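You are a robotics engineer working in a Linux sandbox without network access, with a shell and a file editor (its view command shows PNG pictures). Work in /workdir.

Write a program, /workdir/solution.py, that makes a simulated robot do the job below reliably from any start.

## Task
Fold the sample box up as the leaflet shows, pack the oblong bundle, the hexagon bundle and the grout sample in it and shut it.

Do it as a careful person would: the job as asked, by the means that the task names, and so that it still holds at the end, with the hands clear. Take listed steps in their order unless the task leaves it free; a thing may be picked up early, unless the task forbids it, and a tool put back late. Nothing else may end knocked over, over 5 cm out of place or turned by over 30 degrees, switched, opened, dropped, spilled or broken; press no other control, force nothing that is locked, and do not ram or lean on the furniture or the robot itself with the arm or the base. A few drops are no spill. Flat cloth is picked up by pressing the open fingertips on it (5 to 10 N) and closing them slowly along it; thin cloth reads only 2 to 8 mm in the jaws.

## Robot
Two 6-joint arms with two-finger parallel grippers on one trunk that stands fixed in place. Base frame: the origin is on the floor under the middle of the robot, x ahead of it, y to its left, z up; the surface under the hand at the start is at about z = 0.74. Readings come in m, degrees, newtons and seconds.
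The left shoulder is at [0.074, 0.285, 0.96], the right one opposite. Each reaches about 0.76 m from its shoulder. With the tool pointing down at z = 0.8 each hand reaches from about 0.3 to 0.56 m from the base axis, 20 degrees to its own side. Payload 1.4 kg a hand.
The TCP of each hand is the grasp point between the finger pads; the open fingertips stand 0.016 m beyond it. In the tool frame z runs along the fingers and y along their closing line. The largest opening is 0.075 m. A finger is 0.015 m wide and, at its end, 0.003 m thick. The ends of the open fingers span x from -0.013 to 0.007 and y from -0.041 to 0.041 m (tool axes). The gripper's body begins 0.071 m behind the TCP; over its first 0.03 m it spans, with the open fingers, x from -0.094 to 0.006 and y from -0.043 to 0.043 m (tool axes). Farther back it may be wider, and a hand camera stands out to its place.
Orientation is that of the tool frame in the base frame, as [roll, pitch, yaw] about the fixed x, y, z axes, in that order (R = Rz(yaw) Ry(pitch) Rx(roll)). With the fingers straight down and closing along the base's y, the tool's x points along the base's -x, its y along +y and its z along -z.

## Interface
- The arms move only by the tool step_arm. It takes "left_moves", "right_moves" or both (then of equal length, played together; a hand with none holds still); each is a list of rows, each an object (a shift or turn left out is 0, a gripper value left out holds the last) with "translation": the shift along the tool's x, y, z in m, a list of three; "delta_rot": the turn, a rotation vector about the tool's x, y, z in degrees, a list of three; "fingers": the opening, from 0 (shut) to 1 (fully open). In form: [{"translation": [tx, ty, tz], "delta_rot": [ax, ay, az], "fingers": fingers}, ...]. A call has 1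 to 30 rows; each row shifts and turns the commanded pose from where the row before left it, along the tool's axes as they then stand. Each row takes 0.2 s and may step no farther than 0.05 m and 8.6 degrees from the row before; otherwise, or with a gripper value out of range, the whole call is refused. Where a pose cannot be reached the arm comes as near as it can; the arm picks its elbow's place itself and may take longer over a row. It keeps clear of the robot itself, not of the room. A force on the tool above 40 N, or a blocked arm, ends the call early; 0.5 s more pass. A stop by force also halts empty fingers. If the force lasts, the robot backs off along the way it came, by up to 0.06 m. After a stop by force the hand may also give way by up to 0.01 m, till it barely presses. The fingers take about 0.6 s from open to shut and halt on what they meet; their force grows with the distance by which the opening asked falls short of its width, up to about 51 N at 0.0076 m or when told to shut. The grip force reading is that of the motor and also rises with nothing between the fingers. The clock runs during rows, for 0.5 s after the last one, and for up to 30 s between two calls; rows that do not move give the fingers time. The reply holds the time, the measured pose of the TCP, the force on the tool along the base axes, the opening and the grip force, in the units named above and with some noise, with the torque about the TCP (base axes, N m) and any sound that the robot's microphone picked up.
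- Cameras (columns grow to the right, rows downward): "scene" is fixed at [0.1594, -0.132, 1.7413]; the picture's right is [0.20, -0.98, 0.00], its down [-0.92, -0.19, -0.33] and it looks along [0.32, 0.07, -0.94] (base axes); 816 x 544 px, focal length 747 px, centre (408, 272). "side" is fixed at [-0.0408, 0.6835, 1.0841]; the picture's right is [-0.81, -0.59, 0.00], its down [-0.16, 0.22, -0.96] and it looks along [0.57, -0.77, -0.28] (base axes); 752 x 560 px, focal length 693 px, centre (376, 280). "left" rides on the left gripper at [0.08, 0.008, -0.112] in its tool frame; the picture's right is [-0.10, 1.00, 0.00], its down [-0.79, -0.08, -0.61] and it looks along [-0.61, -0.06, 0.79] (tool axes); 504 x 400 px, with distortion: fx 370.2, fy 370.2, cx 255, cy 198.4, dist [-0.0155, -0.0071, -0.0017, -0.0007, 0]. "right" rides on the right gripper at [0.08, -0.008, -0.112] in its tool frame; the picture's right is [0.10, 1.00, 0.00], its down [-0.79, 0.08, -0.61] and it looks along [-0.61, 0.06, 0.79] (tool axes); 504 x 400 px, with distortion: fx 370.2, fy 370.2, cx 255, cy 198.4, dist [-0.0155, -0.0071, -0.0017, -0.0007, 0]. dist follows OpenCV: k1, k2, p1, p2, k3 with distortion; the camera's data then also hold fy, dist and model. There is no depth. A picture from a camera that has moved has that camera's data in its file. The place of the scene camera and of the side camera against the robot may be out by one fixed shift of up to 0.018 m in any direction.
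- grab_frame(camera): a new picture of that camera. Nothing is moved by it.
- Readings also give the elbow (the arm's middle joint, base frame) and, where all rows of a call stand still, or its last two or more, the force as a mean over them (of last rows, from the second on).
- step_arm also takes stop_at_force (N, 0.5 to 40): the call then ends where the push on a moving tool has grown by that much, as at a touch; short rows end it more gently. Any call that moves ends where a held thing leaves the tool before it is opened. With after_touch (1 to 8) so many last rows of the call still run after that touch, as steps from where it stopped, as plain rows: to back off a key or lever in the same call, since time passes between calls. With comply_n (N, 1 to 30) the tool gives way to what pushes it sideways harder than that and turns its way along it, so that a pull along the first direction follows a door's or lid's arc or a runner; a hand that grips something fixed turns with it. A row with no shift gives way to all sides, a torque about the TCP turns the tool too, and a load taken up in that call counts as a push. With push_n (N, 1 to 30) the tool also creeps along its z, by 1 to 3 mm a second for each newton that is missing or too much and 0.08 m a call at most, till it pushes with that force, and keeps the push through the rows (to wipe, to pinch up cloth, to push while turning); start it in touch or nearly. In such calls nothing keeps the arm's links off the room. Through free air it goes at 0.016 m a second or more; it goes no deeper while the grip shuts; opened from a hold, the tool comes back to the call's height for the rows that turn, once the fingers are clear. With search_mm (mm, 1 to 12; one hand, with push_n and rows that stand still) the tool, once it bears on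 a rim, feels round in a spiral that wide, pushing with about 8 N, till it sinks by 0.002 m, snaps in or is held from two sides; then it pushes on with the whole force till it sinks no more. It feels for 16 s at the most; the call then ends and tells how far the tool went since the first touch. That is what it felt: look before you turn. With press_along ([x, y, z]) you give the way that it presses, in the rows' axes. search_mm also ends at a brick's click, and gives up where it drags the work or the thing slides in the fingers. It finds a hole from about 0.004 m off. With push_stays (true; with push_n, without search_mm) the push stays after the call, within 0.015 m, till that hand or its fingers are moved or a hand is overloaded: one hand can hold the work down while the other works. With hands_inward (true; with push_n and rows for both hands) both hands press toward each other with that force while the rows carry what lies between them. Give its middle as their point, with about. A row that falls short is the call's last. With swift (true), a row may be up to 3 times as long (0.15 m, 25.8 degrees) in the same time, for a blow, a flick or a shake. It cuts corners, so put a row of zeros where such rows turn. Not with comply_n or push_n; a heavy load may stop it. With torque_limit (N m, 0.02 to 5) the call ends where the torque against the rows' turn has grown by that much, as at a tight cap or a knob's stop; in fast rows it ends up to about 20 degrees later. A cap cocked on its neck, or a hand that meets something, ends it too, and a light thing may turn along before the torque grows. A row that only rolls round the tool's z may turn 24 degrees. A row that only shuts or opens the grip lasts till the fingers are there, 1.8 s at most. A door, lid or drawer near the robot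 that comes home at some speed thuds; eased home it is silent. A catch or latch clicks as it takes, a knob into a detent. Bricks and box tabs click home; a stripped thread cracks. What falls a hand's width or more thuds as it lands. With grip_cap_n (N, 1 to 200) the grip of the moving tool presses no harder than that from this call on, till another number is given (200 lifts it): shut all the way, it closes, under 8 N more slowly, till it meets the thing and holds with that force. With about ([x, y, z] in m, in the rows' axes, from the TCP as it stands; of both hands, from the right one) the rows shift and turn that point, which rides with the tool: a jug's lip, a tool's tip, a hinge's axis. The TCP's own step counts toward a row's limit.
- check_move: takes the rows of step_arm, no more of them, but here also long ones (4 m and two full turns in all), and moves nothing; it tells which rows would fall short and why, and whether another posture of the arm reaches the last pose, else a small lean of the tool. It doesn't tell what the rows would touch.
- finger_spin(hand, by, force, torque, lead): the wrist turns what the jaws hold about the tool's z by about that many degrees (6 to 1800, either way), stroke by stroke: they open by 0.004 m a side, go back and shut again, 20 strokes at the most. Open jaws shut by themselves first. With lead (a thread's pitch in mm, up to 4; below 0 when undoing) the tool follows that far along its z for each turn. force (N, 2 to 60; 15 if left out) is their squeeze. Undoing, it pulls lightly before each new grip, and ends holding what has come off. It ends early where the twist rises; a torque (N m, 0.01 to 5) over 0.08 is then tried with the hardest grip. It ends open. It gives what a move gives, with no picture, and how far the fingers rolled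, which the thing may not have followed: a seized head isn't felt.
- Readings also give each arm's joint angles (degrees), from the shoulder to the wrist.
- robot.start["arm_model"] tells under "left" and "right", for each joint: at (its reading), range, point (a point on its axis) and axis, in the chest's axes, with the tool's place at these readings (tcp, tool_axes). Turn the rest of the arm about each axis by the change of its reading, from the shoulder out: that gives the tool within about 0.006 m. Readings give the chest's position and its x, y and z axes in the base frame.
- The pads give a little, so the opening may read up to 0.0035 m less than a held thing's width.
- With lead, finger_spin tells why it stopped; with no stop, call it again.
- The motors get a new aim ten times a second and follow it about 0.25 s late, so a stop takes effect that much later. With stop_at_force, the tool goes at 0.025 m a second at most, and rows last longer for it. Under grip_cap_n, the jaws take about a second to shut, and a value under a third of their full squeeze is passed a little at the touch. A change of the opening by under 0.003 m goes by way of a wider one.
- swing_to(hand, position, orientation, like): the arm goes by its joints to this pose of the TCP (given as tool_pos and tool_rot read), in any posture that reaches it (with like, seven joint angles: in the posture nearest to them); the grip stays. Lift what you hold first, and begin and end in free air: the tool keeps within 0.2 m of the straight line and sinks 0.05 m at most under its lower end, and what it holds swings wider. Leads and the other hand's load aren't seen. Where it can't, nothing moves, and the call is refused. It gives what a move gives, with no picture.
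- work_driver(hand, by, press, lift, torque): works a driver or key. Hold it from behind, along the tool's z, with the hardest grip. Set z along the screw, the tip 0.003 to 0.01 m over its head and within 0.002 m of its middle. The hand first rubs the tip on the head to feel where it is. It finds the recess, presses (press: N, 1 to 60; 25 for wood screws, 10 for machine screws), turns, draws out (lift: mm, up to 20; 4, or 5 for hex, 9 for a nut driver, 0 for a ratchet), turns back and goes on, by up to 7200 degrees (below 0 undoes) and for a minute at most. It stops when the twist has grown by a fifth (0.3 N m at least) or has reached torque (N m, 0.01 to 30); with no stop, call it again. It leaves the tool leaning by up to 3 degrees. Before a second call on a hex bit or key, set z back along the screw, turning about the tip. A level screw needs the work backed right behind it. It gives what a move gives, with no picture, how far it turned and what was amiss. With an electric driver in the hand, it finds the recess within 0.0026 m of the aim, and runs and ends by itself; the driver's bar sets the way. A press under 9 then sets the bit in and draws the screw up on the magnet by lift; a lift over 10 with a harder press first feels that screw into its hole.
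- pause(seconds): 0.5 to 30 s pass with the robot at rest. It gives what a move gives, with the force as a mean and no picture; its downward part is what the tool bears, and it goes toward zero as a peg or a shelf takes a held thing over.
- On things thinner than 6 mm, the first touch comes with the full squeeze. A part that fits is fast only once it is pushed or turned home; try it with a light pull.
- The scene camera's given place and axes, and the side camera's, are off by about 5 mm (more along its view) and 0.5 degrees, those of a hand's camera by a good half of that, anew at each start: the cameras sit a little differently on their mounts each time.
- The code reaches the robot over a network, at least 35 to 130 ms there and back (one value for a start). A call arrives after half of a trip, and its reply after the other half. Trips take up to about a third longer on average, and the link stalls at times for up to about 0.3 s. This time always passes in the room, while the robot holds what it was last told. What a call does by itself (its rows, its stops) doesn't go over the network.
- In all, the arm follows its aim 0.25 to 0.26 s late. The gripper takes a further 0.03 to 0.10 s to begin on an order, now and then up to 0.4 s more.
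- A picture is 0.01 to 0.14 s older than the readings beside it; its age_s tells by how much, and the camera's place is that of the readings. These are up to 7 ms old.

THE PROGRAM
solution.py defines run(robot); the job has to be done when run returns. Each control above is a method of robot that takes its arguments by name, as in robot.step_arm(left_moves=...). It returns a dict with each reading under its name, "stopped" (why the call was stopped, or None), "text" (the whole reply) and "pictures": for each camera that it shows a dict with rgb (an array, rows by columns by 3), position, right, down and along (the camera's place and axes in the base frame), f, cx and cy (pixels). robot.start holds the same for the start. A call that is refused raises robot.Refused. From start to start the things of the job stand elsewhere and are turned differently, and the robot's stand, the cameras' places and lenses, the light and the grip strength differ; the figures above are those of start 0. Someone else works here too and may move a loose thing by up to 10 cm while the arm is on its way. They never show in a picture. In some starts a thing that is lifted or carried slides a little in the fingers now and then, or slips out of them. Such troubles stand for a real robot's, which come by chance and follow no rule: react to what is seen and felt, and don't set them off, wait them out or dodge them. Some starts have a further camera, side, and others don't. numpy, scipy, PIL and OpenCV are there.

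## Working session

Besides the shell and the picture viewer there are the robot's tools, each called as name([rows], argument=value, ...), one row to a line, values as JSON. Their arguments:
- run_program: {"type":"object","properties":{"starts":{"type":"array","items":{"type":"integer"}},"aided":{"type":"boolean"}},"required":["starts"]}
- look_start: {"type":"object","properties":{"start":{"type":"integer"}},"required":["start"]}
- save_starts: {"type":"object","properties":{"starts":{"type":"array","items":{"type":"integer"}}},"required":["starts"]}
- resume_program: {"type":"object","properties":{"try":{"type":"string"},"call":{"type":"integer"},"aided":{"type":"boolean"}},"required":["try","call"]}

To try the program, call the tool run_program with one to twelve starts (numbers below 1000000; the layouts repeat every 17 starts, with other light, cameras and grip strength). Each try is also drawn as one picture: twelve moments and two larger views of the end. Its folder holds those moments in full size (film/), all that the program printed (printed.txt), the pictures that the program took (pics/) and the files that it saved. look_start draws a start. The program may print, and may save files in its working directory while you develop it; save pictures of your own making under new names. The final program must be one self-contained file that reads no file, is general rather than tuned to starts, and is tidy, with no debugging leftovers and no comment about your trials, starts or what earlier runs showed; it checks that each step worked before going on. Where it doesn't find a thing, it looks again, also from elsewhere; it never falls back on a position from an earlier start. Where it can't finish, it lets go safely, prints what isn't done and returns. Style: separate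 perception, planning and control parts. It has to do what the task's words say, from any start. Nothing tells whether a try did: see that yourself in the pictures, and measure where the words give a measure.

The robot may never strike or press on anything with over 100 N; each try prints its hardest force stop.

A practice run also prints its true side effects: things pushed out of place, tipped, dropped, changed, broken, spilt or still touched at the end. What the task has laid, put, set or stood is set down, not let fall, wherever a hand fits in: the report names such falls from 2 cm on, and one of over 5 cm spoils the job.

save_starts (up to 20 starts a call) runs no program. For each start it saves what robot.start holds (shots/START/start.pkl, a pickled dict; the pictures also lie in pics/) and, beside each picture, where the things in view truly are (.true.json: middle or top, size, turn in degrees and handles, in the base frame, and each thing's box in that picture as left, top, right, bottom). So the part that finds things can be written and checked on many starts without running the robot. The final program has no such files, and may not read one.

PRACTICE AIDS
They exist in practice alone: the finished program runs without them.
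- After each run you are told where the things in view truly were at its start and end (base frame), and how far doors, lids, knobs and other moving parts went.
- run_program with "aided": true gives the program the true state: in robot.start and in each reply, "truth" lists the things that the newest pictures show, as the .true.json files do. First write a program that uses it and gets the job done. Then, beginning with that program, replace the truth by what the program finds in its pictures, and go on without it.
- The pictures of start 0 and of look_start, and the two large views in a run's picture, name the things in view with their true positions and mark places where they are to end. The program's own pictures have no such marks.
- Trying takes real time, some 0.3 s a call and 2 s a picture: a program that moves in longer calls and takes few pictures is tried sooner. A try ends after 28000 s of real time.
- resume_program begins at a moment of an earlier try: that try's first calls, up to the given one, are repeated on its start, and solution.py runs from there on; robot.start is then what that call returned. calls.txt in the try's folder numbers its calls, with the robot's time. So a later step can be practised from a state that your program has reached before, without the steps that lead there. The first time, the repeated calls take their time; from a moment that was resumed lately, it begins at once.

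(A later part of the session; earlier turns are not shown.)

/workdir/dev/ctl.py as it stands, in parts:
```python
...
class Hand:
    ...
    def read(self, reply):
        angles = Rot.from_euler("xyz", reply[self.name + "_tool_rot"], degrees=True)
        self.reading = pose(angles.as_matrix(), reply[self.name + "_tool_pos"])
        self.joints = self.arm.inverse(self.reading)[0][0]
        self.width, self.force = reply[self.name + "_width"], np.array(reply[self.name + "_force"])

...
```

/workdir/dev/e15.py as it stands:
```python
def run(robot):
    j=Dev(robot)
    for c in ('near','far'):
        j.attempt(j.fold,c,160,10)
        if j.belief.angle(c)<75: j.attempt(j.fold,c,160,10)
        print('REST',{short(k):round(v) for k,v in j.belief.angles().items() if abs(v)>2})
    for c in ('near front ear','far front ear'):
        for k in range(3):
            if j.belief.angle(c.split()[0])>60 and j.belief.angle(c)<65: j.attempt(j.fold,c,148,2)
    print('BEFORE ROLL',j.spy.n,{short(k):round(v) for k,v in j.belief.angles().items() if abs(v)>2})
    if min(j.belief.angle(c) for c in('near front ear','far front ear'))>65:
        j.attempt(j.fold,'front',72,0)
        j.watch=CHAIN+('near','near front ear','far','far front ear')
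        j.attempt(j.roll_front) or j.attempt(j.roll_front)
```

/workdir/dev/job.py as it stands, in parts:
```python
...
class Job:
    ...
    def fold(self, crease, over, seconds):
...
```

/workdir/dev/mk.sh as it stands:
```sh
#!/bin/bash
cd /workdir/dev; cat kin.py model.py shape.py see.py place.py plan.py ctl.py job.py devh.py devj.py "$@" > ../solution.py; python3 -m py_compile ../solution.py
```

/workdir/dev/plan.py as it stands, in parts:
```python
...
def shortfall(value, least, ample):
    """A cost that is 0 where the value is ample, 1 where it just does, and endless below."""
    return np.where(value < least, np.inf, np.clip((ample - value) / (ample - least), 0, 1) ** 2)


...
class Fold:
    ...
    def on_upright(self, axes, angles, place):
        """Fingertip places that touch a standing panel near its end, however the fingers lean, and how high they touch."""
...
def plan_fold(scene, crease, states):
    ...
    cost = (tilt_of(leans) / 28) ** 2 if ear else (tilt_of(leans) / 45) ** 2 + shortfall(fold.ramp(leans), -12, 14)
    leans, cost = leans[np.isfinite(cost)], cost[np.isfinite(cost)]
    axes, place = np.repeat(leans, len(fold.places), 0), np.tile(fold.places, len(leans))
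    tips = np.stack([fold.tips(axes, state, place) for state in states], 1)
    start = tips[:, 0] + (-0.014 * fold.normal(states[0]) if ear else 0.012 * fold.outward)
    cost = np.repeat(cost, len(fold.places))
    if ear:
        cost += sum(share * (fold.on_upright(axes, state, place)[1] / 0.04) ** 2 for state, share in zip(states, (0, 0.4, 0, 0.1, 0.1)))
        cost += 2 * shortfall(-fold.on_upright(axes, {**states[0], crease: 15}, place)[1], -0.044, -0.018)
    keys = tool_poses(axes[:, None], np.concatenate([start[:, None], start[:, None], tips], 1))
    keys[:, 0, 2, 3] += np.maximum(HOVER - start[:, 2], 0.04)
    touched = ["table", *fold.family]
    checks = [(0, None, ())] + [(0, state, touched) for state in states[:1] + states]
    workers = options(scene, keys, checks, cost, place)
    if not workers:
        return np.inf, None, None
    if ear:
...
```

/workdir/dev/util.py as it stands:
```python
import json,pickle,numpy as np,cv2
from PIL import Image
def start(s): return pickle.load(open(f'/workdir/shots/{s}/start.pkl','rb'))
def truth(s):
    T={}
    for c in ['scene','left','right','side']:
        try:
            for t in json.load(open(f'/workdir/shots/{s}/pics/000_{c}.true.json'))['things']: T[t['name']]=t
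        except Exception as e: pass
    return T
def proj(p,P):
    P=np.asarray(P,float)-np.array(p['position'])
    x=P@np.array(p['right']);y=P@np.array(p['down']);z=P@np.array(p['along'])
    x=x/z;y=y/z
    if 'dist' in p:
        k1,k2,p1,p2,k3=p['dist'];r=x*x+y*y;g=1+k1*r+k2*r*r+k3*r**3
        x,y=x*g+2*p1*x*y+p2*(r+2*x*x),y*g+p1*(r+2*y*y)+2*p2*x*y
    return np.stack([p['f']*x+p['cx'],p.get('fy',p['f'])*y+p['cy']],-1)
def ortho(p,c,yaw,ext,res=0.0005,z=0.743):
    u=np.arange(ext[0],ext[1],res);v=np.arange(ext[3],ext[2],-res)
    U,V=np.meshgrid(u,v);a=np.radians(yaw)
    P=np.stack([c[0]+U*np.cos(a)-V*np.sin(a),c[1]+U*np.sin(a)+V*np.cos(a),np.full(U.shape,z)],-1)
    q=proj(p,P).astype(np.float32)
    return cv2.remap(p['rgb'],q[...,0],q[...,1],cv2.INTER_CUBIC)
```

```bash
cd /workdir; cat dev/ctl.py dev/model.py dev/shape.py dev/off.py dev/t5.py
```

```text
# ----------------------------------------------------------------------------- control

FRICTION_LAG = np.array([0.3, 0.8, 0.6, 0.6, 0.5, 0.5])


class Step:
    """A true pose for the tool, the force it is to exert there (at a point given in tool axes) and its opening."""

    def __init__(self, tool, force=(0, 0, 0), at=(0, 0, TIP), fingers=None):
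        self.tool, self.force, self.at, self.fingers = tool, np.array(force, float), np.array(at, float), fingers

    def rows_to(self, other, speed):
        way = np.linalg.norm(other.tool[:3, 3] - self.tool[:3, 3])
        angle = np.linalg.norm(rotvec(self.tool[:3, :3].T @ other.tool[:3, :3]))
        way = max(way, 0 if None in (self.fingers, other.fingers) else abs(self.fingers - other.fingers) * OPEN / 2)
        return max(way / (0.2 * speed), angle / min(8.0, 2.5 + 40 * speed), np.linalg.norm(other.force - self.force) / 5, 1)

    def toward(self, other, share):
        mix = lambda a, b: a + (b - a) * share
        fingers = other.fingers if None in (self.fingers, other.fingers) else mix(self.fingers, other.fingers)
        return Step(blend(self.tool, other.tool, share), mix(self.force, other.force), mix(self.at, other.at), fingers)


class Hand:
    """One arm: turns true poses into commands, making up for its joints' offsets, friction and softness."""

    def __init__(self, name, arm, reading):
        self.name, self.arm = name, arm
        self.read(reading)
        self.command, self.aimed, self.way = self.reading, self.joints, np.zeros(6)
        self.lag = np.array([-FRICTION_LAG, FRICTION_LAG])
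        self.trim = np.zeros(6)
        self.last, self.asked = None, 1.0

    def read(self, reply):
        angles = Rot.from_euler("xyz", reply[self.name + "_tool_rot"], degrees=True)
        self.reading = pose(angles.as_matrix(), reply[self.name + "_tool_pos"])
        self.joints = self.arm.inverse(self.reading)[0][0]
        self.width, self.force = reply[self.name + "_width"], np.array(reply[self.name + "_force"])

    def load(self, joints, step):
        """The joints' deflection (degrees) that exerts the step's force."""
        points, axes = self.arm.axes(joints)
        return np.cross(axes, apply(step.tool, step.at) - points) @ step.force / STIFFNESS

    def force_for(self, shift):
        """The force that would bend the arm so far at the last step's point."""
        points, axes = self.arm.axes(self.joints)
        levers = np.cross(axes, apply(self.last.tool, self.last.at) - points)
        return np.linalg.solve(levers.T / np.degrees(STIFFNESS) @ levers + 0.0003 * np.eye(3), shift)

    def row(self, step, error):
        true = self.arm.inverse(step.tool)[0][0]
        joints = true - error
        change = joints - self.aimed
        self.way = np.clip(self.way + change / 0.15, -1, 1)
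        self.trim *= np.exp(-np.abs(change) / 3)
        self.aimed, self.last = joints, step
        lead = self.lag[0] + (self.lag[1] - self.lag[0]) * (self.way + 1) / 2
        limits = self.arm.range
        goal = np.clip(joints + lead + self.trim + self.load(true, step), limits[:, 0] + 0.3, limits[:, 1] - 0.3)
        return self.arm.forward(goal)


class Rig:
    """The robot with what it believes: moves both arms along true poses and takes pictures."""

    def __init__(self, robot):
        self.robot, start = robot, robot.start
        chest = pose(np.array(start["chest axes"]).T, start["chest position"])
        self.hands = {h: Hand(h, Arm(start["arm_model"][h], chest), start) for h in HANDS}
        self.casts = {name: View(name, picture).cast() for name, picture in start["pictures"].items()}
        mounts = {h: inv(self.hands[h].reading) @ View(h, start["pictures"][h]).given for h in HANDS}
        self.belief = Belief({h: self.hands[h].arm for h in HANDS}, mounts)
        self.heard = ""

    def tool(self, name):
        hand = self.hands[name]
        return hand.arm.forward(hand.joints + self.belief.joint_error(name))

    def view(self, camera, picture=None):
        picture = picture or self.robot.grab_frame(camera=camera)["pictures"][camera]
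        view = View(camera, picture, cast=self.casts[camera])
        if camera in HANDS:
            view.joints = self.hands[camera].arm.inverse(view.given @ inv(self.belief.mounts[camera]))[0][0]
        return view

    def _fill(self, ways, speed):
        """Steps at the rows' pace, blended between the given ones; a shorter way waits at its end."""
        before = {name: self.hands[name].last or Step(self.tool(name)) for name in ways}
        steps = {name: [] for name in ways}
        for k in range(max(map(len, ways.values()))):
            after = {name: way[min(k, len(way) - 1)] for name, way in ways.items()}
            count = int(np.ceil(max(before[name].rows_to(after[name], speed) for name in ways) - 1e-6))
            for name in ways:
                steps[name] += [before[name].toward(after[name], (i + 1) / count) for i in range(count)]
            before = after
        return steps

    def move(self, speed=0.15, options=None, **ways):
        """Move one hand or both through their steps. Tells why the move was stopped, if it was."""
        steps = self._fill({name: [s if isinstance(s, Step) else Step(s) for s in (way if isinstance(way, list) else [way])]
                            for name, way in ways.items()}, speed)
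        goals, before = {}, {name: self.hands[name].joints for name in steps}
        for name, way in steps.items():
            hand, error = self.hands[name], self.belief.joint_error(name)
            goals[name] = [(hand.row(step, error), step.fingers) for step in way]
        stop = self._send(goals, options or {})
        for name in steps:
            self.belief.arm_moved(name, float(np.exp(-np.abs(self.hands[name].joints - before[name]).max() / 40)))
        return stop

    def _send(self, goals, options):
        rows = {name: [] for name in goals}
        for goal in zip(*goals.values()):
            deltas = [inv(self.hands[name].command) @ T for name, (T, _) in zip(goals, goal)]
            parts = int(max(max(np.linalg.norm(D[:3, 3]) / 0.049, np.linalg.norm(rotvec(D[:3, :3])) / 8.5) for D in deltas)) + 1
            for name, (T, fingers) in zip(goals, goal):
                hand = self.hands[name]
                origin = hand.command
                if fingers is not None and (abs(fingers - hand.asked) * OPEN > 0.0031 or fingers in (0, 1)):
                    hand.asked = float(0 if fingers < 0.042 else 1 if fingers > 0.958 else fingers)
                for i in range(parts):
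                    target = blend(origin, T, (i + 1) / parts)
                    D, hand.command = inv(hand.command) @ target, target
                    rows[name].append({"translation": D[:3, 3].tolist(), "delta_rot": rotvec(D[:3, :3]).tolist(),
                                       "fingers": hand.asked})
        for first in range(0, len(next(iter(rows.values()))), 30):
            reply = self.robot.step_arm(**{n + "_moves": r[first:first + 30] for n, r in rows.items()}, **options)
            self.note(reply)
            if reply["stopped"] or "out of reach" in reply["text"]:
                for name in goals:
                    self.forget_command(name)
                return reply["stopped"] or "out of reach"
        return None

    def wait(self, seconds):
        self.note(self.robot.pause(seconds=seconds))

    def note(self, reply):
        self.heard += str(reply.get("sound", ""))
        for hand in self.hands.values():
            hand.read(reply)

    def forget_command(self, name):
        hand = self.hands[name]
        hand.command, hand.aimed, hand.way, hand.last = hand.reading, hand.joints, np.zeros(6), None
        hand.trim = np.zeros(6)

    def learn_friction(self, name):
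        """After a free move: what each joint still lacks tells its friction in the direction it came from."""
        hand = self.hands[name]
        lack = np.clip(hand.aimed - hand.joints + hand.trim, -0.6, 0.6)
        hand.lag += 0.3 * lack * np.array([hand.way < -0.99, hand.way > 0.99])
        hand.trim -= 0.3 * lack * (np.abs(hand.way) > 0.99)

    def miss(self, name, point=(0, 0, TIP)):
        return apply(self.hands[name].last.tool, point) - apply(self.tool(name), point)

    def settle(self, *names, within=0.0015, tries=3):
        """Nudge the joints that rest off their aim until the fingertips are where they were sent."""
        for _ in range(tries):
            goals = {}
            for name in names:
                if np.linalg.norm(self.miss(name)) > within:
                    hand, error = self.hands[name], self.belief.joint_error(name)
                    hand.row(hand.last, error)
                    lack = hand.aimed - hand.joints
                    lack = np.clip(lack, -1, 1) * (np.abs(lack) > 0.08)
                    same = np.sign(lack) * hand.way > 0.5
                    hand.trim += np.where(same, lack, 0.3 * lack)
                    hand.way = np.where(same | (lack == 0), hand.way, np.clip(hand.way + 1.4 * np.sign(lack), -1, 1))
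                    goals[name] = [(hand.row(hand.last, error), None)]
            if not goals:
                return
            self._send(goals, {})


# ----------------------------------------------------------------------------- the box
# Box frame: origin on the table under the middle of the floor, u across, v toward the lid.

CARD = 0.003
HALF_U, HALF_V, WALL = 0.0915, 0.0815, 0.051
EAR_V, EAR_END = 0.078, 0.136
TOP_V, INNER_V, INNER_END, TAB_END = -0.1325, -0.1395, -0.189, -0.192
LID_V, FLAP_V, FLAP_END = 0.1325, 0.2855, 0.3285
WING_U, WING_END = 0.0875, 0.1305


def _mirror(points, su=1, sv=1):
    points = np.array(points, float) * [su, sv]
    return points if su * sv > 0 else points[::-1]


def _symmetric(half):
    return np.vstack([half, _mirror(half, -1)])


def _panels():
    """name: (parent, point on the crease, crease axis, outline in the flat blank, anticlockwise)."""
    edge = HALF_U + WALL
    side = [(HALF_U, -EAR_V), (edge, -EAR_V), (edge, EAR_V), (HALF_U, EAR_V)]
    ear = [(0.0945, EAR_V), (0.141, EAR_V), (0.141, 0.116), (0.1315, EAR_END), (0.0945, EAR_END)]
    wing = [(WING_U, 0.1385), (0.0985, 0.1415), (0.1095, 0.1505), (0.1205, 0.1655), (WING_END, 0.1865),
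            (WING_END, 0.2625), (WING_U, 0.2795)]
    inner = [(0.034, INNER_END), (0.034, TAB_END), (0.067, TAB_END), (0.067, INNER_END), (0.0875, INNER_END),
             (0.089, INNER_V)]
    panels = {
        "floor": (None, (0, 0), Z, _symmetric([(HALF_U, -HALF_V), (HALF_U, HALF_V)])),
        "front": ("floor", (0, -HALF_V), -X, _symmetric([(HALF_U, TOP_V), (HALF_U, -HALF_V)])),
        "top": ("front", (0, TOP_V), -X, _symmetric([(0.089, INNER_V), (0.089, TOP_V)])),
        "inner": ("top", (0, INNER_V), -X, _symmetric(inner)),
        "back": ("floor", (0, HALF_V), X, _symmetric([(HALF_U, HALF_V), (HALF_U, LID_V)])),
        "lid": ("back", (0, LID_V), X, _symmetric([(WING_U, LID_V), (WING_U, FLAP_V)])),
        "flap": ("lid", (0, FLAP_V), X, _symmetric([(0.0815, FLAP_V), (0.0715, FLAP_END)])),
    }
    for name, s in (("near", -1), ("far", 1)):
        panels[name] = ("floor", (s * HALF_U, 0), -s * Y, _mirror(side, s))
        panels[name + " front ear"] = (name, (0, -EAR_V), -X, _mirror(ear, s, -1))
        panels[name + " back ear"] = (name, (0, EAR_V), X, _mirror(ear, s))
        panels[name + " wing"] = ("lid", (s * WING_U, 0), -s * Y, _mirror(wing, s))
    return panels


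PANELS = _panels()
CREASES = [name for name in PANELS if name != "floor"]
SLOTS = [_mirror([(0.0325, -0.0732), (0.070, -0.0732), (0.070, -0.078), (0.0325, -0.078)], s) for s in (-1, 1)]


def panel_frames(angles):
    """Where each panel of the flat blank is carried by these crease angles, in the box frame."""
    frames = {}
    for name, (parent, point, axis, _) in PANELS.items():
        frames[name] = np.eye(4) if parent is None else \
            frames[parent] @ about([*point, CARD / 2], axis, angles.get(name, 0.0))
    return frames


def crease_moment(crease, angle, rest):
    """What it takes (N m) to hold a crease at this angle: it springs at first, then gives at an even moment."""
    _, _, axis, ring = PANELS[crease]
    return np.ptp(ring @ axis[:2]) * (1.15 + 0.003 * angle) * np.clip((angle - rest) / (0.79 * rest + 13), 0, 1)


def at_height(points, z):
    points = np.asarray(points, float)
    return np.column_stack([points, np.broadcast_to(z, len(points))])


# ----------------------------------------------------------------------------- the gripper
# Outline of one finger in tool axes (y counted from its inner face), down the back and up the inner face.

TIP, OPEN = 0.0148, 0.075
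FINGER = np.array([(9.0, 21.6, -53.9), (7.4, 6.8, -13.8), (6.7, 2.35, 14.3),
                   (5.4, 0, 14.85), (-5.95, 0, 14.6), (-26.45, 0, -11.95)]) / 1000

ITEMS = {"oblong bundle": np.array([0.102, 0.051, 0.021]), "hexagon bundle": np.array([0.059, 0.051, 0.021]),
         "grout sample": np.array([0.049, 0.049, 0.03])}


# ----------------------------------------------------------------------------- shapes, as balls (x, y, z, radius)

def finger_balls(width):
    balls = []
    for up, count in ((2.5, 3), (11, 4), (21, 4), (34, 4), (50, 4), (68, 4)):
        thick = 2.3 + 0.16 * up + 0.21 * max(up - 28, 0)
        radius = thick / 2 + 1
        for x in np.linspace(-6 - 0.78 * up + radius, 7.5 + 0.03 * up - radius, count):
            balls += [(x, side * (500 * width + thick / 2), 1000 * TIP - up, radius) for side in (-1, 1)]
    return np.array(balls) / 1000


BODY = np.array([(x, y, -80, 15) for x in (-81, -44, -7) for y in (-32, 0, 32)] +
                [(-85, y, -62, 11) for y in (-30, 0, 30)] +
                [(-44, 0, -105, 33), (-44, 0, -135, 33), (-44, 0, -168, 40),
                 (0, 0, -104, 10), (20, 0, -106, 10), (40, 0, -108, 10), (60, 0, -110, 10), (82, 0, -114, 22)]) / 1000


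def hand_balls(tools, width):
    balls = np.vstack([finger_balls(width), BODY])
    centres = np.einsum("nij,kj->nki", tools[:, :3, :3], balls[:, :3]) + tools[:, None, :3, 3]
    return np.concatenate([centres, np.broadcast_to(balls[:, 3:], (*centres.shape[:2], 1))], 2)


def arm_balls(skeleton):
    """Balls along the upper arm, the forearm and the wrist's links."""
    shoulder, elbow, crook, neck, wrist, motor = skeleton.transpose(1, 0, 2)
    links = [(shoulder, elbow, 0.046, 5), (elbow, crook, 0.05, 1), (crook, neck, 0.042, 5), (neck, wrist, 0.04, 2),
             (neck, motor, 0.038, 2)]
    return np.stack([np.column_stack([a + (b - a) * (i + 1) / count, np.full(len(a), radius)])
                     for a, b, radius, count in links for i in range(count)], 1)
import sys,glob,pickle;sys.path.insert(0,'/workdir/dev')
from util import *
for f in('kin','model','shape','see','place','plan','ctl'): exec(open(f'/workdir/dev/{f}.py').read())
np.set_printoptions(precision=1,suppress=True,linewidth=200)
class R_:pass
def rig0(s):
    r=R_();r.start=start(s%17);return Rig(r)
def load(run,n,cam='*'):
    f=glob.glob(f'/workdir/runs/{run:03d}_*/v{n:03d}_{cam}.pkl')[0];d=pickle.load(open(f,'rb'));v=d['view']
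    G=v['given'];view=View(v['name'],dict(rgb=v['rgb'],right=G[:3,0],down=G[:3,1],along=G[:3,2],position=G[:3,3],f=v['f'],fy=v['focal'][1],cx=v['centre'][0]+.5,cy=v['centre'][1]+.5,dist=v['dist']),v['joints'])
    return view,d
SITES=pickle.load(open('/workdir/dev/sites.pkl','rb'))
def scene0(s,at=None,free=False,**angles):
    rig=rig0(s);T=truth(s);t=T['sample box'];at=at or (*t['centre'][:2],t['yaw'])
    table,leaf=SITES[s];things={k:pose(turn(Z,T[k]['yaw']),T[k]['centre']) for k in ITEMS}
    if free: table=rectangle(0,1,-1,1);leaf=pose(p=(1.2,0,TABLE));things={}
    return Scene({h:rig.hands[h].arm for h in HANDS},np.array(rig.robot.start['pictures']['scene']['position']),table,leaf,things,pose(turn(Z,at[2]),[at[0],at[1],TABLE]),{k.replace('_',' '):v for k,v in angles.items()})
def say(o):
    if o is None: return '-'
    R=o.keys[1][:3,:3];return f"{o.hand[0]} c={o.cost:.2f} at={np.round(np.array(o.made_of[1] if isinstance(o.made_of,tuple) else o.made_of)*1000)} tilt={tilt_of(R):.0f} az={np.degrees(np.arctan2(-R[1,2],-R[0,2])):.0f} x={np.degrees(np.arctan2(R[1,0],R[0,0])):.0f}"
exec(open('/workdir/dev/off.py').read())
import time
for s in (0,3,6,9,11,13,15):
    sc=scene0(s,near=86,far=86);out=[]
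    for c in('near back ear','far back ear','near front ear','far front ear'):
        cost,w,h=plan_fold(sc,c,[{c:x} for x in np.linspace(-5,148,5)]);out.append('%.1f'%cost)
    sc=scene0(s,near=86,far=86,near_front_ear=85,far_front_ear=85,near_back_ear=85,far_back_ear=85,front=40,top=10,inner=9)
    t=time.time();c,w,h=plan_roll(sc);print(s,out,'%.2f'%c,say(w),'|',say(h),'%.1fs'%(time.time()-t))
```

```bash
cd /workdir; cat dev/see.py; cat dev/place.py
```

```text
# ----------------------------------------------------------------------------- perception

TABLE, CELL = 0.74, 0.005
GRID = np.stack(np.broadcast_arrays(*np.meshgrid(np.arange(0, 1.0, CELL), np.arange(-0.7, 0.8, CELL)), TABLE), -1)


class View:
    """One picture with its camera's data. 'tint' is log(red/blue): high on card, low on the table."""

    def __init__(self, name, picture, joints=None, cast=0.0):
        self.name, self.joints, self.rgb = name, joints, picture["rgb"]
        axes = np.array([picture[k] for k in ("right", "down", "along")], float).T
        self.given = pose(Rot.from_matrix(axes).as_matrix(), picture["position"])
        self.f, self.centre = picture["f"], np.array([picture["cx"], picture["cy"]]) - 0.5
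        self.focal = np.array([self.f, picture.get("fy", self.f)])
        self.dist = np.array(picture.get("dist", np.zeros(5)), float)
        self.size = np.array(self.rgb.shape[1::-1])
        smooth = cv2.GaussianBlur(self.rgb.astype(np.float32), (0, 0), 0.7)
        self.warmth = smooth[..., 0] - smooth[..., 2]
        self.tint = np.log(smooth[..., 0] + 12) - np.log(smooth[..., 2] + 12) - cast
        self.light = np.log(smooth.mean(2) + 12)

    def cast(self):
        """The camera's colour cast: how far card and table together lie off their usual tints."""
        lit = self.tint[self.light > 4.3]
        usual = [np.median(part) - tint for part, tint in ((lit[lit > 0.24], 0.4), (lit[lit < -0.22], -0.41))
                 if len(part) > 3000]
        return float(np.mean(usual)) if usual else 0.0

    def project(self, camera, points):
        local = (np.asarray(points, float) - camera[:3, 3]) @ camera[:3, :3]
        xy = np.clip(local[..., :2] / np.maximum(local[..., 2:], 1e-3), -1.5, 1.5)
        x, y = xy[..., 0], xy[..., 1]
        k1, k2, p1, p2, k3 = self.dist
        r = x * x + y * y
        gain = 1 + r * (k1 + r * (k2 + r * k3))
        bent = np.stack([x * gain + 2 * p1 * x * y + p2 * (r + 2 * x * x),
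                         y * gain + p1 * (r + 2 * y * y) + 2 * p2 * x * y], -1)
        return bent * self.focal + self.centre, local[..., 2]

    def rays(self, camera, pixels):
        K = np.array([[self.focal[0], 0, self.centre[0]], [0, self.focal[1], self.centre[1]], [0, 0, 1]])
        xy = cv2.undistortPoints(np.asarray(pixels, float).reshape(-1, 1, 2), K, self.dist).reshape(-1, 2)
        return np.column_stack([xy, np.ones(len(xy))]) @ camera[:3, :3].T

    def holds(self, pixels, border=3):
        return ((pixels > border) & (pixels < self.size - 1 - border)).all(-1)

    @staticmethod
    def sample(image, pixels, outside=np.nan):
        pixels = np.asarray(pixels, np.float32)
        return cv2.remap(image, pixels[..., 0], pixels[..., 1], cv2.INTER_LINEAR,
                         borderMode=cv2.BORDER_CONSTANT, borderValue=outside)


class Edges:
    """Points along all the edges of the blank's panels."""

    def __init__(self, spacing=0.004):
        self.names = list(PANELS)
        rings = [(i, PANELS[n][3]) for i, n in enumerate(self.names)] + [(0, s[::-1]) for s in SLOTS]
        rows = []
        for panel, ring in rings:
            for a, b in zip(ring, np.roll(ring, -1, 0)):
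                count = int(np.linalg.norm(b - a) / spacing)
                t = unit(b - a + 1e-12)
                rows += [(panel, *(a + (b - a) * (i + 0.5) / count), t[1], -t[0]) for i in range(count)]
        rows = np.array(rows)
        self.panel, self.point, self.out = rows[:, 0].astype(int), rows[:, 1:3], rows[:, 3:5]
        self.hulls = []
        for name in self.names:
            hull = cv2.convexHull(np.float32(PANELS[name][3]))[:, 0].astype(float)
            normal = unit(np.roll(hull, -1, 0) - hull)[:, ::-1] * [1, -1]
            self.hulls.append((normal, (normal * hull).sum(1)))
        beyond = self.point + 0.0007 * self.out
        self.neighbour = np.full(len(rows), -1)
        for i in range(len(self.names)):
            self.neighbour[self.inside(i, beyond) & (self.panel != i)] = i
        self.carried_by = {}
        for crease in CREASES:
            family = {crease}
            for name, (parent, *_) in PANELS.items():
                if parent in family:
                    family.add(name)
            self.carried_by[crease] = np.array([n in family for n in self.names])

    def inside(self, panel, points, margin=0.0):
        normal, offset = self.hulls[panel]
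        return (points @ normal.T - offset < margin).all(-1)

    def first_hits(self, frames, eye, targets, skip=None):
        """For rays from the eye through the targets: the first panel met (or -1) and at what share of the way."""
        share, which = np.full(len(targets), np.inf), np.full(len(targets), -1)
        for i, frame in enumerate(frames):
            back = inv(frame)
            e, d = apply(back, eye), (targets - eye) @ back[:3, :3].T
            for z in (0.0, CARD):
                s = (z - e[2]) / np.where(np.abs(d[:, 2]) < 1e-9, 1e-9, d[:, 2])
                at = e[:2] + s[:, None] * d[:, :2]
                hit = (s > 0) & (s < share) & self.inside(i, at)
                if skip is not None:
                    hit &= skip != i
                share[hit], which[hit] = s[hit], i
        return which, share


EDGES = Edges()


class Belief:
    """Gaussian estimate (mm, degrees) of the box's place, its creases and the errors of arms and cameras."""

    PLAY = np.array([0.4, 0.3, 0.5, 0.7, 0.9, 0.7])

    def __init__(self, arms, mounts):
        self.arms, self.mounts = arms, mounts
        spreads = {"box": [300, 300, 90]}
        spreads.update({crease: [0.2] for crease in CREASES})
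        spreads.update({camera: [12, 12, 12, 0.6, 0.6, 0.6] for camera in ("scene", "side")})
        for hand in HANDS:
            spreads.update({hand + " offset": [1.5, 2, 2, 3.5, 3.5, 4], hand + " play": self.PLAY,
                            hand + " mount": [1.7, 1.7, 1.7, 0.3, 0.3, 0.3]})
        self.part, count = {}, 0
        for name, spread in spreads.items():
            self.part[name] = slice(count, count + len(spread))
            count += len(spread)
        self.mean = np.zeros(count)
        self.cov = np.diag(np.concatenate(list(spreads.values())) ** 2.0)
        for hand in HANDS:
            along = np.r_[3.6 * mounts[hand][:3, 2], 0, 0, 0]
            self.cov[self.part[hand + " mount"], self.part[hand + " mount"]] += np.outer(along, along)

    def get(self, name, x=None):
        return (self.mean if x is None else x)[self.part[name]]

    def spread(self, name):
        return np.sqrt(np.diag(self.cov)[self.part[name]])

    def reset(self, name, value, spread):
        s = self.part[name]
        self.mean[s], self.cov[s, :], self.cov[:, s] = value, 0, 0
        self.cov[s, s] = np.diag(np.broadcast_to(spread, s.stop - s.start) ** 2.0)

    def loosen(self, name, spread):
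        s = self.part[name]
        self.cov[s, s] += np.diag(np.broadcast_to(spread, s.stop - s.start) ** 2.0)

    def arm_moved(self, hand, kept):
        s = self.part[hand + " play"]
        self.mean[s] *= kept
        self.cov[s, :] *= kept
        self.cov[:, s] *= kept
        self.loosen(hand + " play", self.PLAY * np.sqrt(1 - kept ** 2))

    def box(self, x=None):
        px, py, yaw = self.get("box", x)
        return pose(turn(Z, yaw), [px / 1000, py / 1000, TABLE])

    def angle(self, crease):
        return float(self.get(crease)[0])

    def angles(self, x=None):
        return {crease: float(self.get(crease, x)[0]) for crease in CREASES}

    def frames(self, x=None):
        box = self.box(x)
        return [box @ frame for frame in panel_frames(self.angles(x)).values()]

    def joint_error(self, hand, x=None):
        return self.get(hand + " offset", x) + self.get(hand + " play", x)

    def camera(self, view, x=None):
        if view.name not in HANDS:
            fix = self.get(view.name, x)
            return pose(cv2.Rodrigues(np.radians(fix[3:]))[0] @ view.given[:3, :3], view.given[:3, 3] + fix[:3] / 1000)
        return self.arms[view.name].forward(view.joints + self.joint_error(view.name, x)) @ self.mount(view.name, x)

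    def mount(self, hand, x=None):
        fix, given = self.get(hand + " mount", x), self.mounts[hand]
        return pose(cv2.Rodrigues(np.radians(fix[3:]))[0] @ given[:3, :3], given[:3, 3] + fix[:3] / 1000)

    def slopes(self, view, x, points, pulls, panels):
        """How each residual changes with the estimate, given how it changes ('pulls') as its point moves."""
        J = np.zeros((len(points), len(x)))
        moment = np.cross(points, pulls)

        def spin(origin, axes):
            return np.radians(moment @ axes.T + pulls @ np.cross(origin, axes).T)

        if panels is not None:
            J[:, self.part["box"]] = np.column_stack([pulls[:, :2] / 1000, spin(self.box(x)[:3, 3], Z[None])])
            frames = dict(zip(PANELS, self.frames(x)))
            for crease in CREASES:
                _, point, axis, _ = PANELS[crease]
                turning = spin(apply(frames[crease], [*point, CARD / 2]), (frames[crease][:3, :3] @ axis)[None])
                J[:, self.part[crease]] = turning * EDGES.carried_by[crease][panels, None]
        eye = self.camera(view, x)[:3, 3]
        if view.name in HANDS:
            arm, joints = self.arms[view.name], view.joints + self.joint_error(view.name, x)
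            J[:, self.part[view.name + " offset"]] = J[:, self.part[view.name + " play"]] = -spin(*arm.axes(joints))
            axes = arm.forward(joints)[:3, :3].T
            J[:, self.part[view.name + " mount"]] = -np.column_stack([pulls @ axes.T / 1000, spin(eye, axes)])
        else:
            J[:, self.part[view.name]] = -np.column_stack([pulls / 1000, spin(eye, np.eye(3))])
        return J

    def solve(self, x, J, residual, weight):
        """One Gauss-Newton step from x against the prior; gives the new estimate and its covariance."""
        prior = np.linalg.inv(self.cov)
        cov = np.linalg.inv(prior + (J.T * weight) @ J)
        return x - cov @ (prior @ (x - self.mean) + J.T @ (weight * residual)), (cov + cov.T) / 2

    def surprise(self, x):
        return float((x - self.mean) @ np.linalg.solve(self.cov, x - self.mean))


class Outline:
    """The edges of the box that a view should show, for one estimate."""

    def __init__(self, belief, view, x, hidden=None):
        camera, frames = belief.camera(view, x), np.array(belief.frames(x))
        eye, F = camera[:3, 3], frames[EDGES.panel]
        local = np.einsum("nji,nj->ni", F[:, :3, :3], eye - F[:, :3, 3])
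        cut_seen = ((local[:, :2] - EDGES.point) * EDGES.out).sum(1) > 0
        height = np.where(cut_seen == (local[:, 2] > CARD / 2), 0.0, CARD)
        carry = lambda v: np.einsum("nij,nj->ni", F[:, :3, :3], v)
        points = carry(at_height(EDGES.point, height)) + F[:, :3, 3]
        along = carry(at_height(EDGES.out[:, ::-1] * [-1, 1], 0))
        across = unit(np.cross(along, points - eye))
        middle = carry(at_height(EDGES.point - 0.002 * EDGES.out, CARD / 2)) + F[:, :3, 3]
        across *= np.sign(((points - middle) * across).sum(1))[:, None]
        pixels, depth = view.project(camera, points)
        step = view.project(camera, points + 0.001 * along)[0] - pixels
        keep = view.holds(pixels, -30) & (depth > 0.03) & (np.linalg.norm(step, axis=1) > 0.3 * view.f * 0.001 / depth)
        if hidden is not None:
            keep[keep] &= ~hidden(eye, points[keep])
        index = np.flatnonzero(keep)
        share = EDGES.first_hits(frames, eye, points[index] + 0.0003 * across[index], EDGES.panel[index])[1]
        index = index[share > 1 - 0.002 / depth[index]]
        self.index, self.points, self.pixels, self.panel = index, points[index], pixels[index], EDGES.panel[index]
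        self.scale = view.f * 0.001 / depth[index]
        normal = unit(step[index][:, ::-1] * [1, -1])
        moved = view.project(camera, self.points + 0.001 * across[index])[0] - self.pixels
        self.normal = normal * np.sign((moved * normal).sum(1))[:, None]
        self.pulls = across[index] * np.abs((moved * normal).sum(1))[:, None] * 1000
        reach = np.maximum(0.0025, 0.003 / self.scale)[:, None]
        self.behind, share = EDGES.first_hits(frames, eye, self.points + reach * across[index], self.panel)
        self.gap = (share - 1) * depth[index]
        self.rim = self.behind < 0
        self.density = np.linalg.norm(step[index], axis=1) * 4


def find_rims(view, outline, reach):
    """Along each edge point's normal, the offset (px) to the nearest step from card to table."""
    span = int(np.ceil(reach.max())) + 3
    s = np.arange(-span, span + 0.01, 0.5)
    line = outline.pixels[:, None] + outline.normal[:, None] * s[None, :, None]
    warmth, tint = view.sample(view.warmth, line), view.sample(view.tint, line)
    drop = np.where((tint[:, :-12] > 0.15) & (tint[:, 12:] < -0.12), warmth[:, 5:-7] - warmth[:, 7:-5], 0)
    return best_peaks(np.nan_to_num(drop), s[6:-6], reach, 4)


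def best_peaks(strength, s, reach, least):
    peak = np.zeros(strength.shape, bool)
    peak[:, 1:-1] = (strength[:, 1:-1] >= strength[:, :-2]) & (strength[:, 1:-1] > strength[:, 2:])
    score = strength * (peak & (strength > least) & (np.abs(s) <= reach[:, None])) * np.exp(-(s / reach[:, None]) ** 2)
    i, k = np.arange(len(score)), np.clip(score.argmax(1), 1, len(s) - 2)
    a, b, c = strength[i, k - 1], strength[i, k], strength[i, k + 1]
    offset = s[k] + np.clip((a - c) / np.minimum(a - 2 * b + c, -1e-6), -1, 1) * (s[1] - s[0]) / 2
    return offset, score[i, k] > 0


def refine(belief, view, x, reaches, hidden):
    """Pull the box's edges onto the picture's, searching ever nearer; gives estimate, covariance and support."""
    cov, support = belief.cov, 0.0
    for reach in reaches:
        outline = Outline(belief, view, x, hidden)
        if len(outline.index) < 5:
            break
        J = belief.slopes(view, x, outline.points, outline.pulls, outline.panel)
        offset, found = find_rims(view, outline, np.full(len(J), float(reach)))
        found &= outline.rim
        noise = 1.2 + 0.5 * outline.scale + 0.25 * reach
        base = found * np.minimum(1, outline.density / 5) / noise ** 2
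        left = offset
        for width in (0.6 * reach, 0.3 * reach, 0.2 * reach):
            new, cov = belief.solve(x, J, -offset, base / (1 + (left / max(width, 0.7)) ** 2))
            left = offset - J @ (new - x)
        x, support = new, float((found * np.minimum(1, outline.density / 5) * (np.abs(left) < 1.0)).sum())
    return x, cov, support


def rough_guesses(belief, view, hidden, count=3, trials=1500):
    """Estimates drawn from the belief under which the box's outline best parts card from table."""
    outline = Outline(belief, view, belief.mean, hidden)
    rim = np.flatnonzero(outline.rim)
    if len(rim) < 10:
        return []
    rim = rim[::max(1, len(rim) // 150)]
    points, camera = outline.points[rim], belief.camera(view)
    depth = (points - camera[:3, 3]) @ camera[:3, 2]
    flow = []
    for k in (0, 1):
        slope = (outline.pixels[rim, k] - view.centre[k]) / view.f
        pulls = view.f * (camera[:3, k] - slope[:, None] * camera[:3, 2]) / depth[:, None]
        flow.append(belief.slopes(view, belief.mean, points, pulls, outline.panel[rim]))
    flow = np.stack(flow, -1)
    root = np.linalg.cholesky(belief.cov)
    doubt = np.sqrt((np.einsum("nxk,xy->nyk", flow, root) ** 2).sum((1, 2))).mean()
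    if doubt < 3:
        return []
    kind = (view.tint > 0.2).astype(np.float32) - (view.tint < -0.15)
    random, guesses = np.random.default_rng(0), np.zeros((1, len(root)))
    for shrink in (1.0, 0.4, 0.15):
        gap = max(2.0, 0.3 * doubt * shrink)
        blurred = cv2.GaussianBlur(kind, (0, 0), gap / 2)
        draws = guesses[random.integers(len(guesses), size=trials)] + shrink * random.normal(size=(trials, len(root)))
        pixels = outline.pixels[rim] + np.einsum("nxk,tx->tnk", flow, draws @ root.T)
        inner, outer = (view.sample(blurred, pixels + s * gap * outline.normal[rim], 0) for s in (-1, 1))
        guesses = draws[np.argsort(-np.minimum(inner, -outer).clip(0).sum(1))[:12]]
    return list(belief.mean + guesses[:count] @ root.T)


def fit_box(belief, view, hidden=None, least=25):
    """Update the belief from one view. Tells whether enough of the box's edges were matched."""
    starts = [belief.mean] + rough_guesses(belief, view, hidden)
    fits = [refine(belief, view, x, (14, 9, 6, 4, 3), hidden) for x in starts]
    x, cov, support = max(fits, key=lambda fit: fit[2] - 0.5 * belief.surprise(fit[0]))
    if support - 0.5 * belief.surprise(x) < least:
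        return False
    belief.mean, belief.cov = x, cov
    return True


def fit_fingers(belief, view, width):
    """Find where a hand's camera truly sits from the outline of its open fingers."""
    hand, part = view.name, belief.part[view.name + " mount"]
    share = (np.arange(24)[:, None, None] + 0.5) / 24
    points = (FINGER[:-1] + share * np.diff(FINGER, axis=0))[:, [0, 1, 3, 4]].reshape(-1, 3) + [0, width / 2, 0]
    along = np.tile(unit(np.diff(FINGER, axis=0))[[0, 1, 3, 4]], (24, 1))
    points, along = (np.vstack([v, v * [1, -1, 1]]) for v in (points, along))
    mirror = np.repeat([-1, 1], len(points) // 2)[:, None]
    brightness = np.exp(1.5 * view.light)

    def match(x):
        for reach in (10, 5, 2.5, 2.5):
            mount = belief.mount(hand, x)
            pixels = view.project(mount, points)[0]
            normal = mirror * unit(view.project(mount, points + 0.001 * along)[0] - pixels)[:, ::-1] * [1, -1]
            s = np.arange(-reach - 2, reach + 2.01, 0.5)
            line = view.sample(brightness, pixels[:, None] + normal[:, None] * s[:, None], 0)
            rise = (line[:, 2:] - line[:, :-2]) / (line.max(1, keepdims=True) + 200)
            offset, found = best_peaks(rise, s[1:-1], np.full(len(line), reach), 0.08)
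            J = np.zeros((len(points), len(x)))
            for k in range(part.start, part.stop):
                nudged = belief.mount(hand, x + 0.01 * (np.arange(len(x)) == k))
                J[:, k] = ((view.project(nudged, points)[0] - pixels) * normal).sum(1) / 0.01
            left = offset
            for _ in range(3):
                new, cov = belief.solve(x, J, -offset, found / (1 + (3 * left / reach) ** 2))
                left = offset - J @ (new - x)
            x = new
        return np.mean(found & (np.abs(left) < 0.7)), x, cov

    starts = np.tile(belief.mean, (9, 1))
    starts[:, part.start:part.start + 2] += [(a, b) for a in (0, -4, 4) for b in (0, -4, 4)]
    support, x, cov = max(map(match, starts), key=lambda fit: fit[0])
    if support > 0.6:
        belief.mean, belief.cov = x, cov
    return support


def top_view(view, camera, image, height, step, outside=0):
    """The image laid onto a level plane in front of the robot; rows follow y, columns x."""
    xs, ys = np.arange(0.0, 0.95, step), np.arange(-0.65, 0.75, step)
    grid = np.stack([*np.meshgrid(xs, ys), np.full((len(ys), len(xs)), height)], -1)
    return view.sample(image, view.project(camera, grid)[0], outside), grid


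def find_blank(belief, view):
    """Search the whole table for the flat blank; gives (x mm, y mm, yaw) and the share of it that was seen."""
    step, half = 0.005, 76
    tint, grid = top_view(view, belief.camera(view), view.tint, TABLE, step)
    kind = np.pad((tint > 0.25).astype(np.float32) - (tint < -0.15), half)
    best = (-np.inf, None)
    for yaw in range(-180, 180, 3):
        shape = np.zeros((2 * half + 1,) * 2, np.uint8)
        for *_, ring in PANELS.values():
            cv2.fillPoly(shape, [np.int32(16 * (ring @ turn(Z, yaw)[:2, :2].T / step + half))], 1, shift=4)
        pattern = 2.0 * shape - cv2.dilate(shape, np.ones((9, 9)))
        score = cv2.matchTemplate(kind, np.float32(pattern), cv2.TM_CCORR) / np.abs(pattern).sum()
        at = np.unravel_index(score.argmax(), score.shape)
        best = max(best, (score[at], (*(1000 * grid[at][:2]), yaw)), key=lambda b: b[0])
    return best[1], best[0]


LEAFLET = (0.193, 0.42, 0.265)


def best_fit(kind, rings, around, yaws):
    """Lay a pattern of weighted outlines over a map, at every place and turn; gives its score and its pose."""
    half = int(max(np.linalg.norm(ring, axis=1).max() for ring, _ in rings) / CELL) + 2
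    padded, best = np.pad(np.float32(kind), half), (-np.inf, None)
    for yaw in yaws:
        pattern = np.zeros((2 * half + 1,) * 2, np.float32)
        for ring, weight in rings:
            cv2.fillPoly(pattern, [np.int32(16 * (ring @ turn(Z, yaw)[:2, :2].T / CELL + half))], weight, shift=4)
        score = np.where(around, cv2.matchTemplate(padded, pattern, cv2.TM_CCORR) / np.abs(pattern).sum(), -1)
        at = np.unravel_index(score.argmax(), score.shape)
        best = max(best, (score[at], pose(turn(Z, yaw), GRID[at])), key=lambda fit: fit[0])
    return best


def rectangle(x0, x1, y0, y1):
    return np.array([(x0, y0), (x1, y0), (x1, y1), (x0, y1)], float)


def find_site(belief, views):
    """The outline of the table and the pose of the leaflet (x from its front foot to the back), or None."""
    blue, pale = np.zeros((2, *GRID.shape[:2]), bool)
    for view in views:
        pixels, depth = view.project(belief.camera(view), GRID)
        tint, light = (view.sample(image, pixels) for image in (view.tint, view.light))
        blue |= (depth > 0) & (tint < -0.27) & (light > 4.0)
        pale |= (depth > 0) & (tint > -0.16) & (light > 4.3)
    local = apply(inv(belief.box()), GRID.reshape(-1, 3))[:, :2]
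    blank = np.any([EDGES.inside(i, local, 0.008) for i in range(len(PANELS))], 0).reshape(blue.shape)
    blue = cv2.morphologyEx(np.uint8(blue), cv2.MORPH_OPEN, np.ones((3, 3))) > 0
    labels = cv2.connectedComponents(cv2.dilate(np.uint8(blue | blank), np.ones((5, 5))))[1]
    blue &= labels == labels[blank][0]
    table = cv2.convexHull(np.float32(GRID[blue][:, :2]))[:, 0].astype(float)
    half = LEAFLET[1] / 2
    rings = [(rectangle(-0.03, 0.06, -half - 0.05, half + 0.05), 1), (rectangle(0, 0.06, -half, half), -1)]
    near = np.linalg.norm(GRID - belief.box()[:3, 3], axis=2) < 0.42
    score, leaflet = best_fit(np.where(blue | blank, 1, -1.0 * pale), rings, near, range(-80, 81, 2))
    return table, (leaflet if score > 0.5 else None), score, blue, pale
```

```bash
cd /workdir; cat dev/kin.py; python3 - <<'E'
import re
p='/workdir/dev/plan.py';s=open(p).read()
s=s.replace("cost += 2 * shortfall(-fold.on_upright(axes, {**states[0], crease: 15}, place)[1], -0.044, -0.018)","cost += 3 * (np.maximum(fold.on_upright(axes, {**states[0], crease: 15}, place)[1] - 0.018, 0) / 0.026) ** 2")
open(p,'w').write(s)
E
dev/mk.sh e15.py; python3 dev/t5.py
```

```text
import copy

import numpy as np
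import cv2
from scipy.spatial.transform import Rotation as Rot

X, Y, Z = np.eye(3)
HANDS = ("left", "right")
STIFFNESS = np.radians([80.0, 80.0, 80.0, 10.0, 10.0, 10.0])


def unit(v):
    v = np.asarray(v, float)
    return v / np.linalg.norm(v, axis=-1, keepdims=True)


def turn(axis, degrees):
    return cv2.Rodrigues(unit(axis) * np.radians(degrees))[0]


def pose(R=np.eye(3), p=(0, 0, 0)):
    T = np.eye(4)
    T[:3, :3], T[:3, 3] = R, p
    return T


def inv(T):
    return pose(T[:3, :3].T, -T[:3, :3].T @ T[:3, 3])


def apply(T, points):
    return np.asarray(points, float) @ T[:3, :3].T + T[:3, 3]


def about(point, axis, degrees):
    R = turn(axis, degrees)
    return pose(R, np.asarray(point, float) - R @ point)


def shifted(T, by):
    return pose(T[:3, :3], T[:3, 3] + by)


def rotvec(R):
    return np.degrees(Rot.from_matrix(R).as_rotvec())


def aim(along, x_hint):
    """Tool axes with the fingers along one direction and x nearest to another."""
    z = unit(along)
    y = unit(np.cross(z, x_hint))
    return np.stack([np.cross(y, z), y, z], 1)


def blend(A, B, s):
    w = Rot.from_matrix(A[:3, :3].T @ B[:3, :3]).as_rotvec()
    return pose(A[:3, :3] @ cv2.Rodrigues(w * s)[0], A[:3, 3] * (1 - s) + B[:3, 3] * s)


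def wrap(degrees):
    return (np.asarray(degrees) + 180.0) % 360.0 - 180.0


class Arm:
    """Closed-form kinematics: base yaw, three parallel pitch joints, wrist yaw and roll."""

    def __init__(self, model, chest):
        used = [0, 1, 3, 4, 5, 6]
        self.at = np.array(model["at"])[used]
        self.range = np.array(model["range"])[used]
        self.point = apply(chest, model["point"])[used]
        self.axis = unit(np.array(model["axis"])[used] @ chest[:3, :3].T)
        self.tool = chest @ pose(Rot.from_matrix(np.array(model["tool_axes"]).T).as_matrix(), model["tcp"])
        p, a = self.point, self.axis
        wrist = p[5] + a[5] * ((p[4] - p[5]) @ a[5])
        self.wrist_in_tool = apply(inv(self.tool), wrist)
        out = np.cross(a[1], Z)
        self.heading = np.arctan2(out[1], out[0])
        flat = lambda v: complex(v @ out, v @ Z)
        self.shoulder = flat(p[1] - p[0])
        self.upper, self.fore, self.neck = flat(p[2] - p[1]), flat(p[3] - p[2]), flat(wrist - p[3])
        self.neck_axis, self.crook = flat(a[4]), 0.06j / (0.245 + 0.06j) * 1.1
        self.wrist_at = self._wrist_angles(self.tool[None, :3, :3], a[1][None], a[4][None])

    def _wrist_angles(self, R, normal, neck_axis):
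        roll_axis = R[:, :, 2] * np.sign(self.axis[5] @ self.tool[:3, 2])
        yaw = np.arctan2((np.cross(normal, roll_axis) * neck_axis).sum(1), (normal * roll_axis).sum(1))
        roll = np.arctan2((np.cross(neck_axis, R[:, :, 0]) * roll_axis).sum(1), (neck_axis * R[:, :, 0]).sum(1))
        return np.degrees(np.stack([yaw, roll], 1))

    def forward(self, q):
        T = np.eye(4)
        for point, axis, change in zip(self.point, self.axis, q - self.at):
            T = T @ about(point, axis, change)
        return T @ self.tool

    def inverse(self, poses):
        """Joint angles, margin to the joints' ends (degrees) and skeleton for many tool poses."""
        poses = np.asarray(poses).reshape(-1, 4, 4)
        R = poses[:, :3, :3]
        wrist = poses[:, :3, 3] + R @ self.wrist_in_tool
        d = wrist - self.point[0]
        heading = np.arctan2(d[:, 1], d[:, 0])
        out = np.stack([np.cos(heading), np.sin(heading), 0 * heading], 1)
        normal = np.cross(Z, out)
        side = np.sign(np.cross(self.axis[1], self.tool[:3, 2]) @ self.axis[4])
        neck_axis = side * unit(np.cross(normal, R[:, :, 2]) + 1e-12)
        neck_turn = ((neck_axis * out).sum(1) + 1j * neck_axis[:, 2]) / self.neck_axis
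        neck_turn /= np.abs(neck_turn)
        goal = np.hypot(d[:, 0], d[:, 1]) + 1j * d[:, 2] - self.neck * neck_turn - self.shoulder
        a, b, c = abs(self.upper), abs(self.fore), np.abs(goal)
        cos = (a * a + c * c - b * b) / (2 * a * c)
        upper = a * goal / c * np.exp(1j * np.arccos(np.clip(cos, -1, 1)))
        pitch = -np.degrees(np.angle([upper / self.upper, (goal - upper) / self.fore, neck_turn]))
        sign = np.sign(self.axis[1:4] @ self.axis[1])
        change = np.column_stack([np.degrees(heading - self.heading) * np.sign(self.axis[0, 2]),
                                  pitch[0], (pitch[1] - pitch[0]) * sign[1], (pitch[2] - pitch[1]) * sign[2],
                                  self._wrist_angles(R, normal, neck_axis) - self.wrist_at])
        middle = self.range.mean(1)
        q = middle + wrap(self.at + change - middle)
        margin = np.minimum(q - self.range[:, 0], self.range[:, 1] - q).min(1)
        margin = np.minimum(margin, (a + b - 0.004 - c) * 600)
        lift = lambda w: self.point[0] + w.real[:, None] * out + w.imag[:, None] * Z
        shoulder = np.full(len(R), self.shoulder)
        crook = upper + (goal - upper) * self.crook
        skeleton = np.stack([lift(shoulder), lift(shoulder + upper), lift(shoulder + crook), lift(shoulder + goal),
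                             wrist, wrist - 0.06 * neck_axis], 1)
        return q, margin, skeleton

    def axes(self, q):
        """A point on each joint's axis and its direction, at these joint angles."""
        T, points, axes = np.eye(4), [], []
        for point, axis, change in zip(self.point, self.axis, q - self.at):
            points.append(apply(T, point))
            axes.append(T[:3, :3] @ axis)
            T = T @ about(point, axis, change)
        return np.array(points), np.array(axes)

    def strained(self, tools, force):
        """The poses to command so that the soft joints exert this force at these poses."""
        shoulder, elbow, _, neck, wrist, motor = self.inverse(tools)[2].transpose(1, 0, 2)
        normal = unit(np.cross(Z, wrist - self.point[0]))
        joints = [(self.point[0] + 0 * wrist, Z + 0 * wrist), (shoulder, normal), (elbow, normal), (neck, normal),
                  (wrist, unit(wrist - motor)), (wrist, tools[:, :3, 2])]
        out = tools.copy()
        for (point, axis), stiffness in list(zip(joints, STIFFNESS))[::-1]:
            give = np.radians(np.cross(axis, tools[:, :3, 3] - point) @ force / stiffness)
            R = Rot.from_rotvec(axis * give[:, None]).as_matrix()
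            out[:, :3, :3] = R @ out[:, :3, :3]
            out[:, :3, 3] = point + np.einsum("nij,nj->ni", R, out[:, :3, 3] - point)
        return out
0 ['5.2', '1.9', '1.8', '6.6'] 0.84 r c=0.03 at=-15.0 tilt=23 az=-108 x=177 | l c=0.81 at=[-20.  60.   3.] tilt=12 az=180 x=-149 0.6s
3 ['5.3', '2.3', '2.3', '7.9'] 1.06 r c=0.36 at=-15.0 tilt=26 az=-124 x=175 | l c=0.70 at=[-20.  60.   3.] tilt=24 az=60 x=-120 0.6s
6 ['1.7', '6.2', '4.3', '2.1'] 0.53 r c=0.02 at=-15.0 tilt=22 az=-90 x=180 | l c=0.50 at=[ 0. 60.  3.] tilt=24 az=90 x=-125 0.5s
9 ['3.7', '3.7', '1.9', '6.1'] 0.73 r c=0.02 at=-15.0 tilt=22 az=-90 x=180 | l c=0.70 at=[-20.  60.   3.] tilt=24 az=60 x=-120 0.6s
11 ['4.4', '3.1', '1.8', '7.0'] 0.79 r c=0.09 at=-15.0 tilt=23 az=-108 x=177 | l c=0.70 at=[-20.  60.   3.] tilt=24 az=60 x=-120 0.5s
13 ['3.3', '2.7', '1.9', '6.6'] 0.64 r c=0.02 at=-15.0 tilt=23 az=-108 x=177 | l c=0.61 at=[ 0. 60.  3.] tilt=24 az=90 x=-125 0.5s
15 ['7.0', '1.9', '3.2', '5.7'] 0.99 r c=0.02 at=15.0 tilt=22 az=-90 x=180 | l c=0.97 at=[ 0. 60.  3.] tilt=12 az=150 x=-149 0.5s
```

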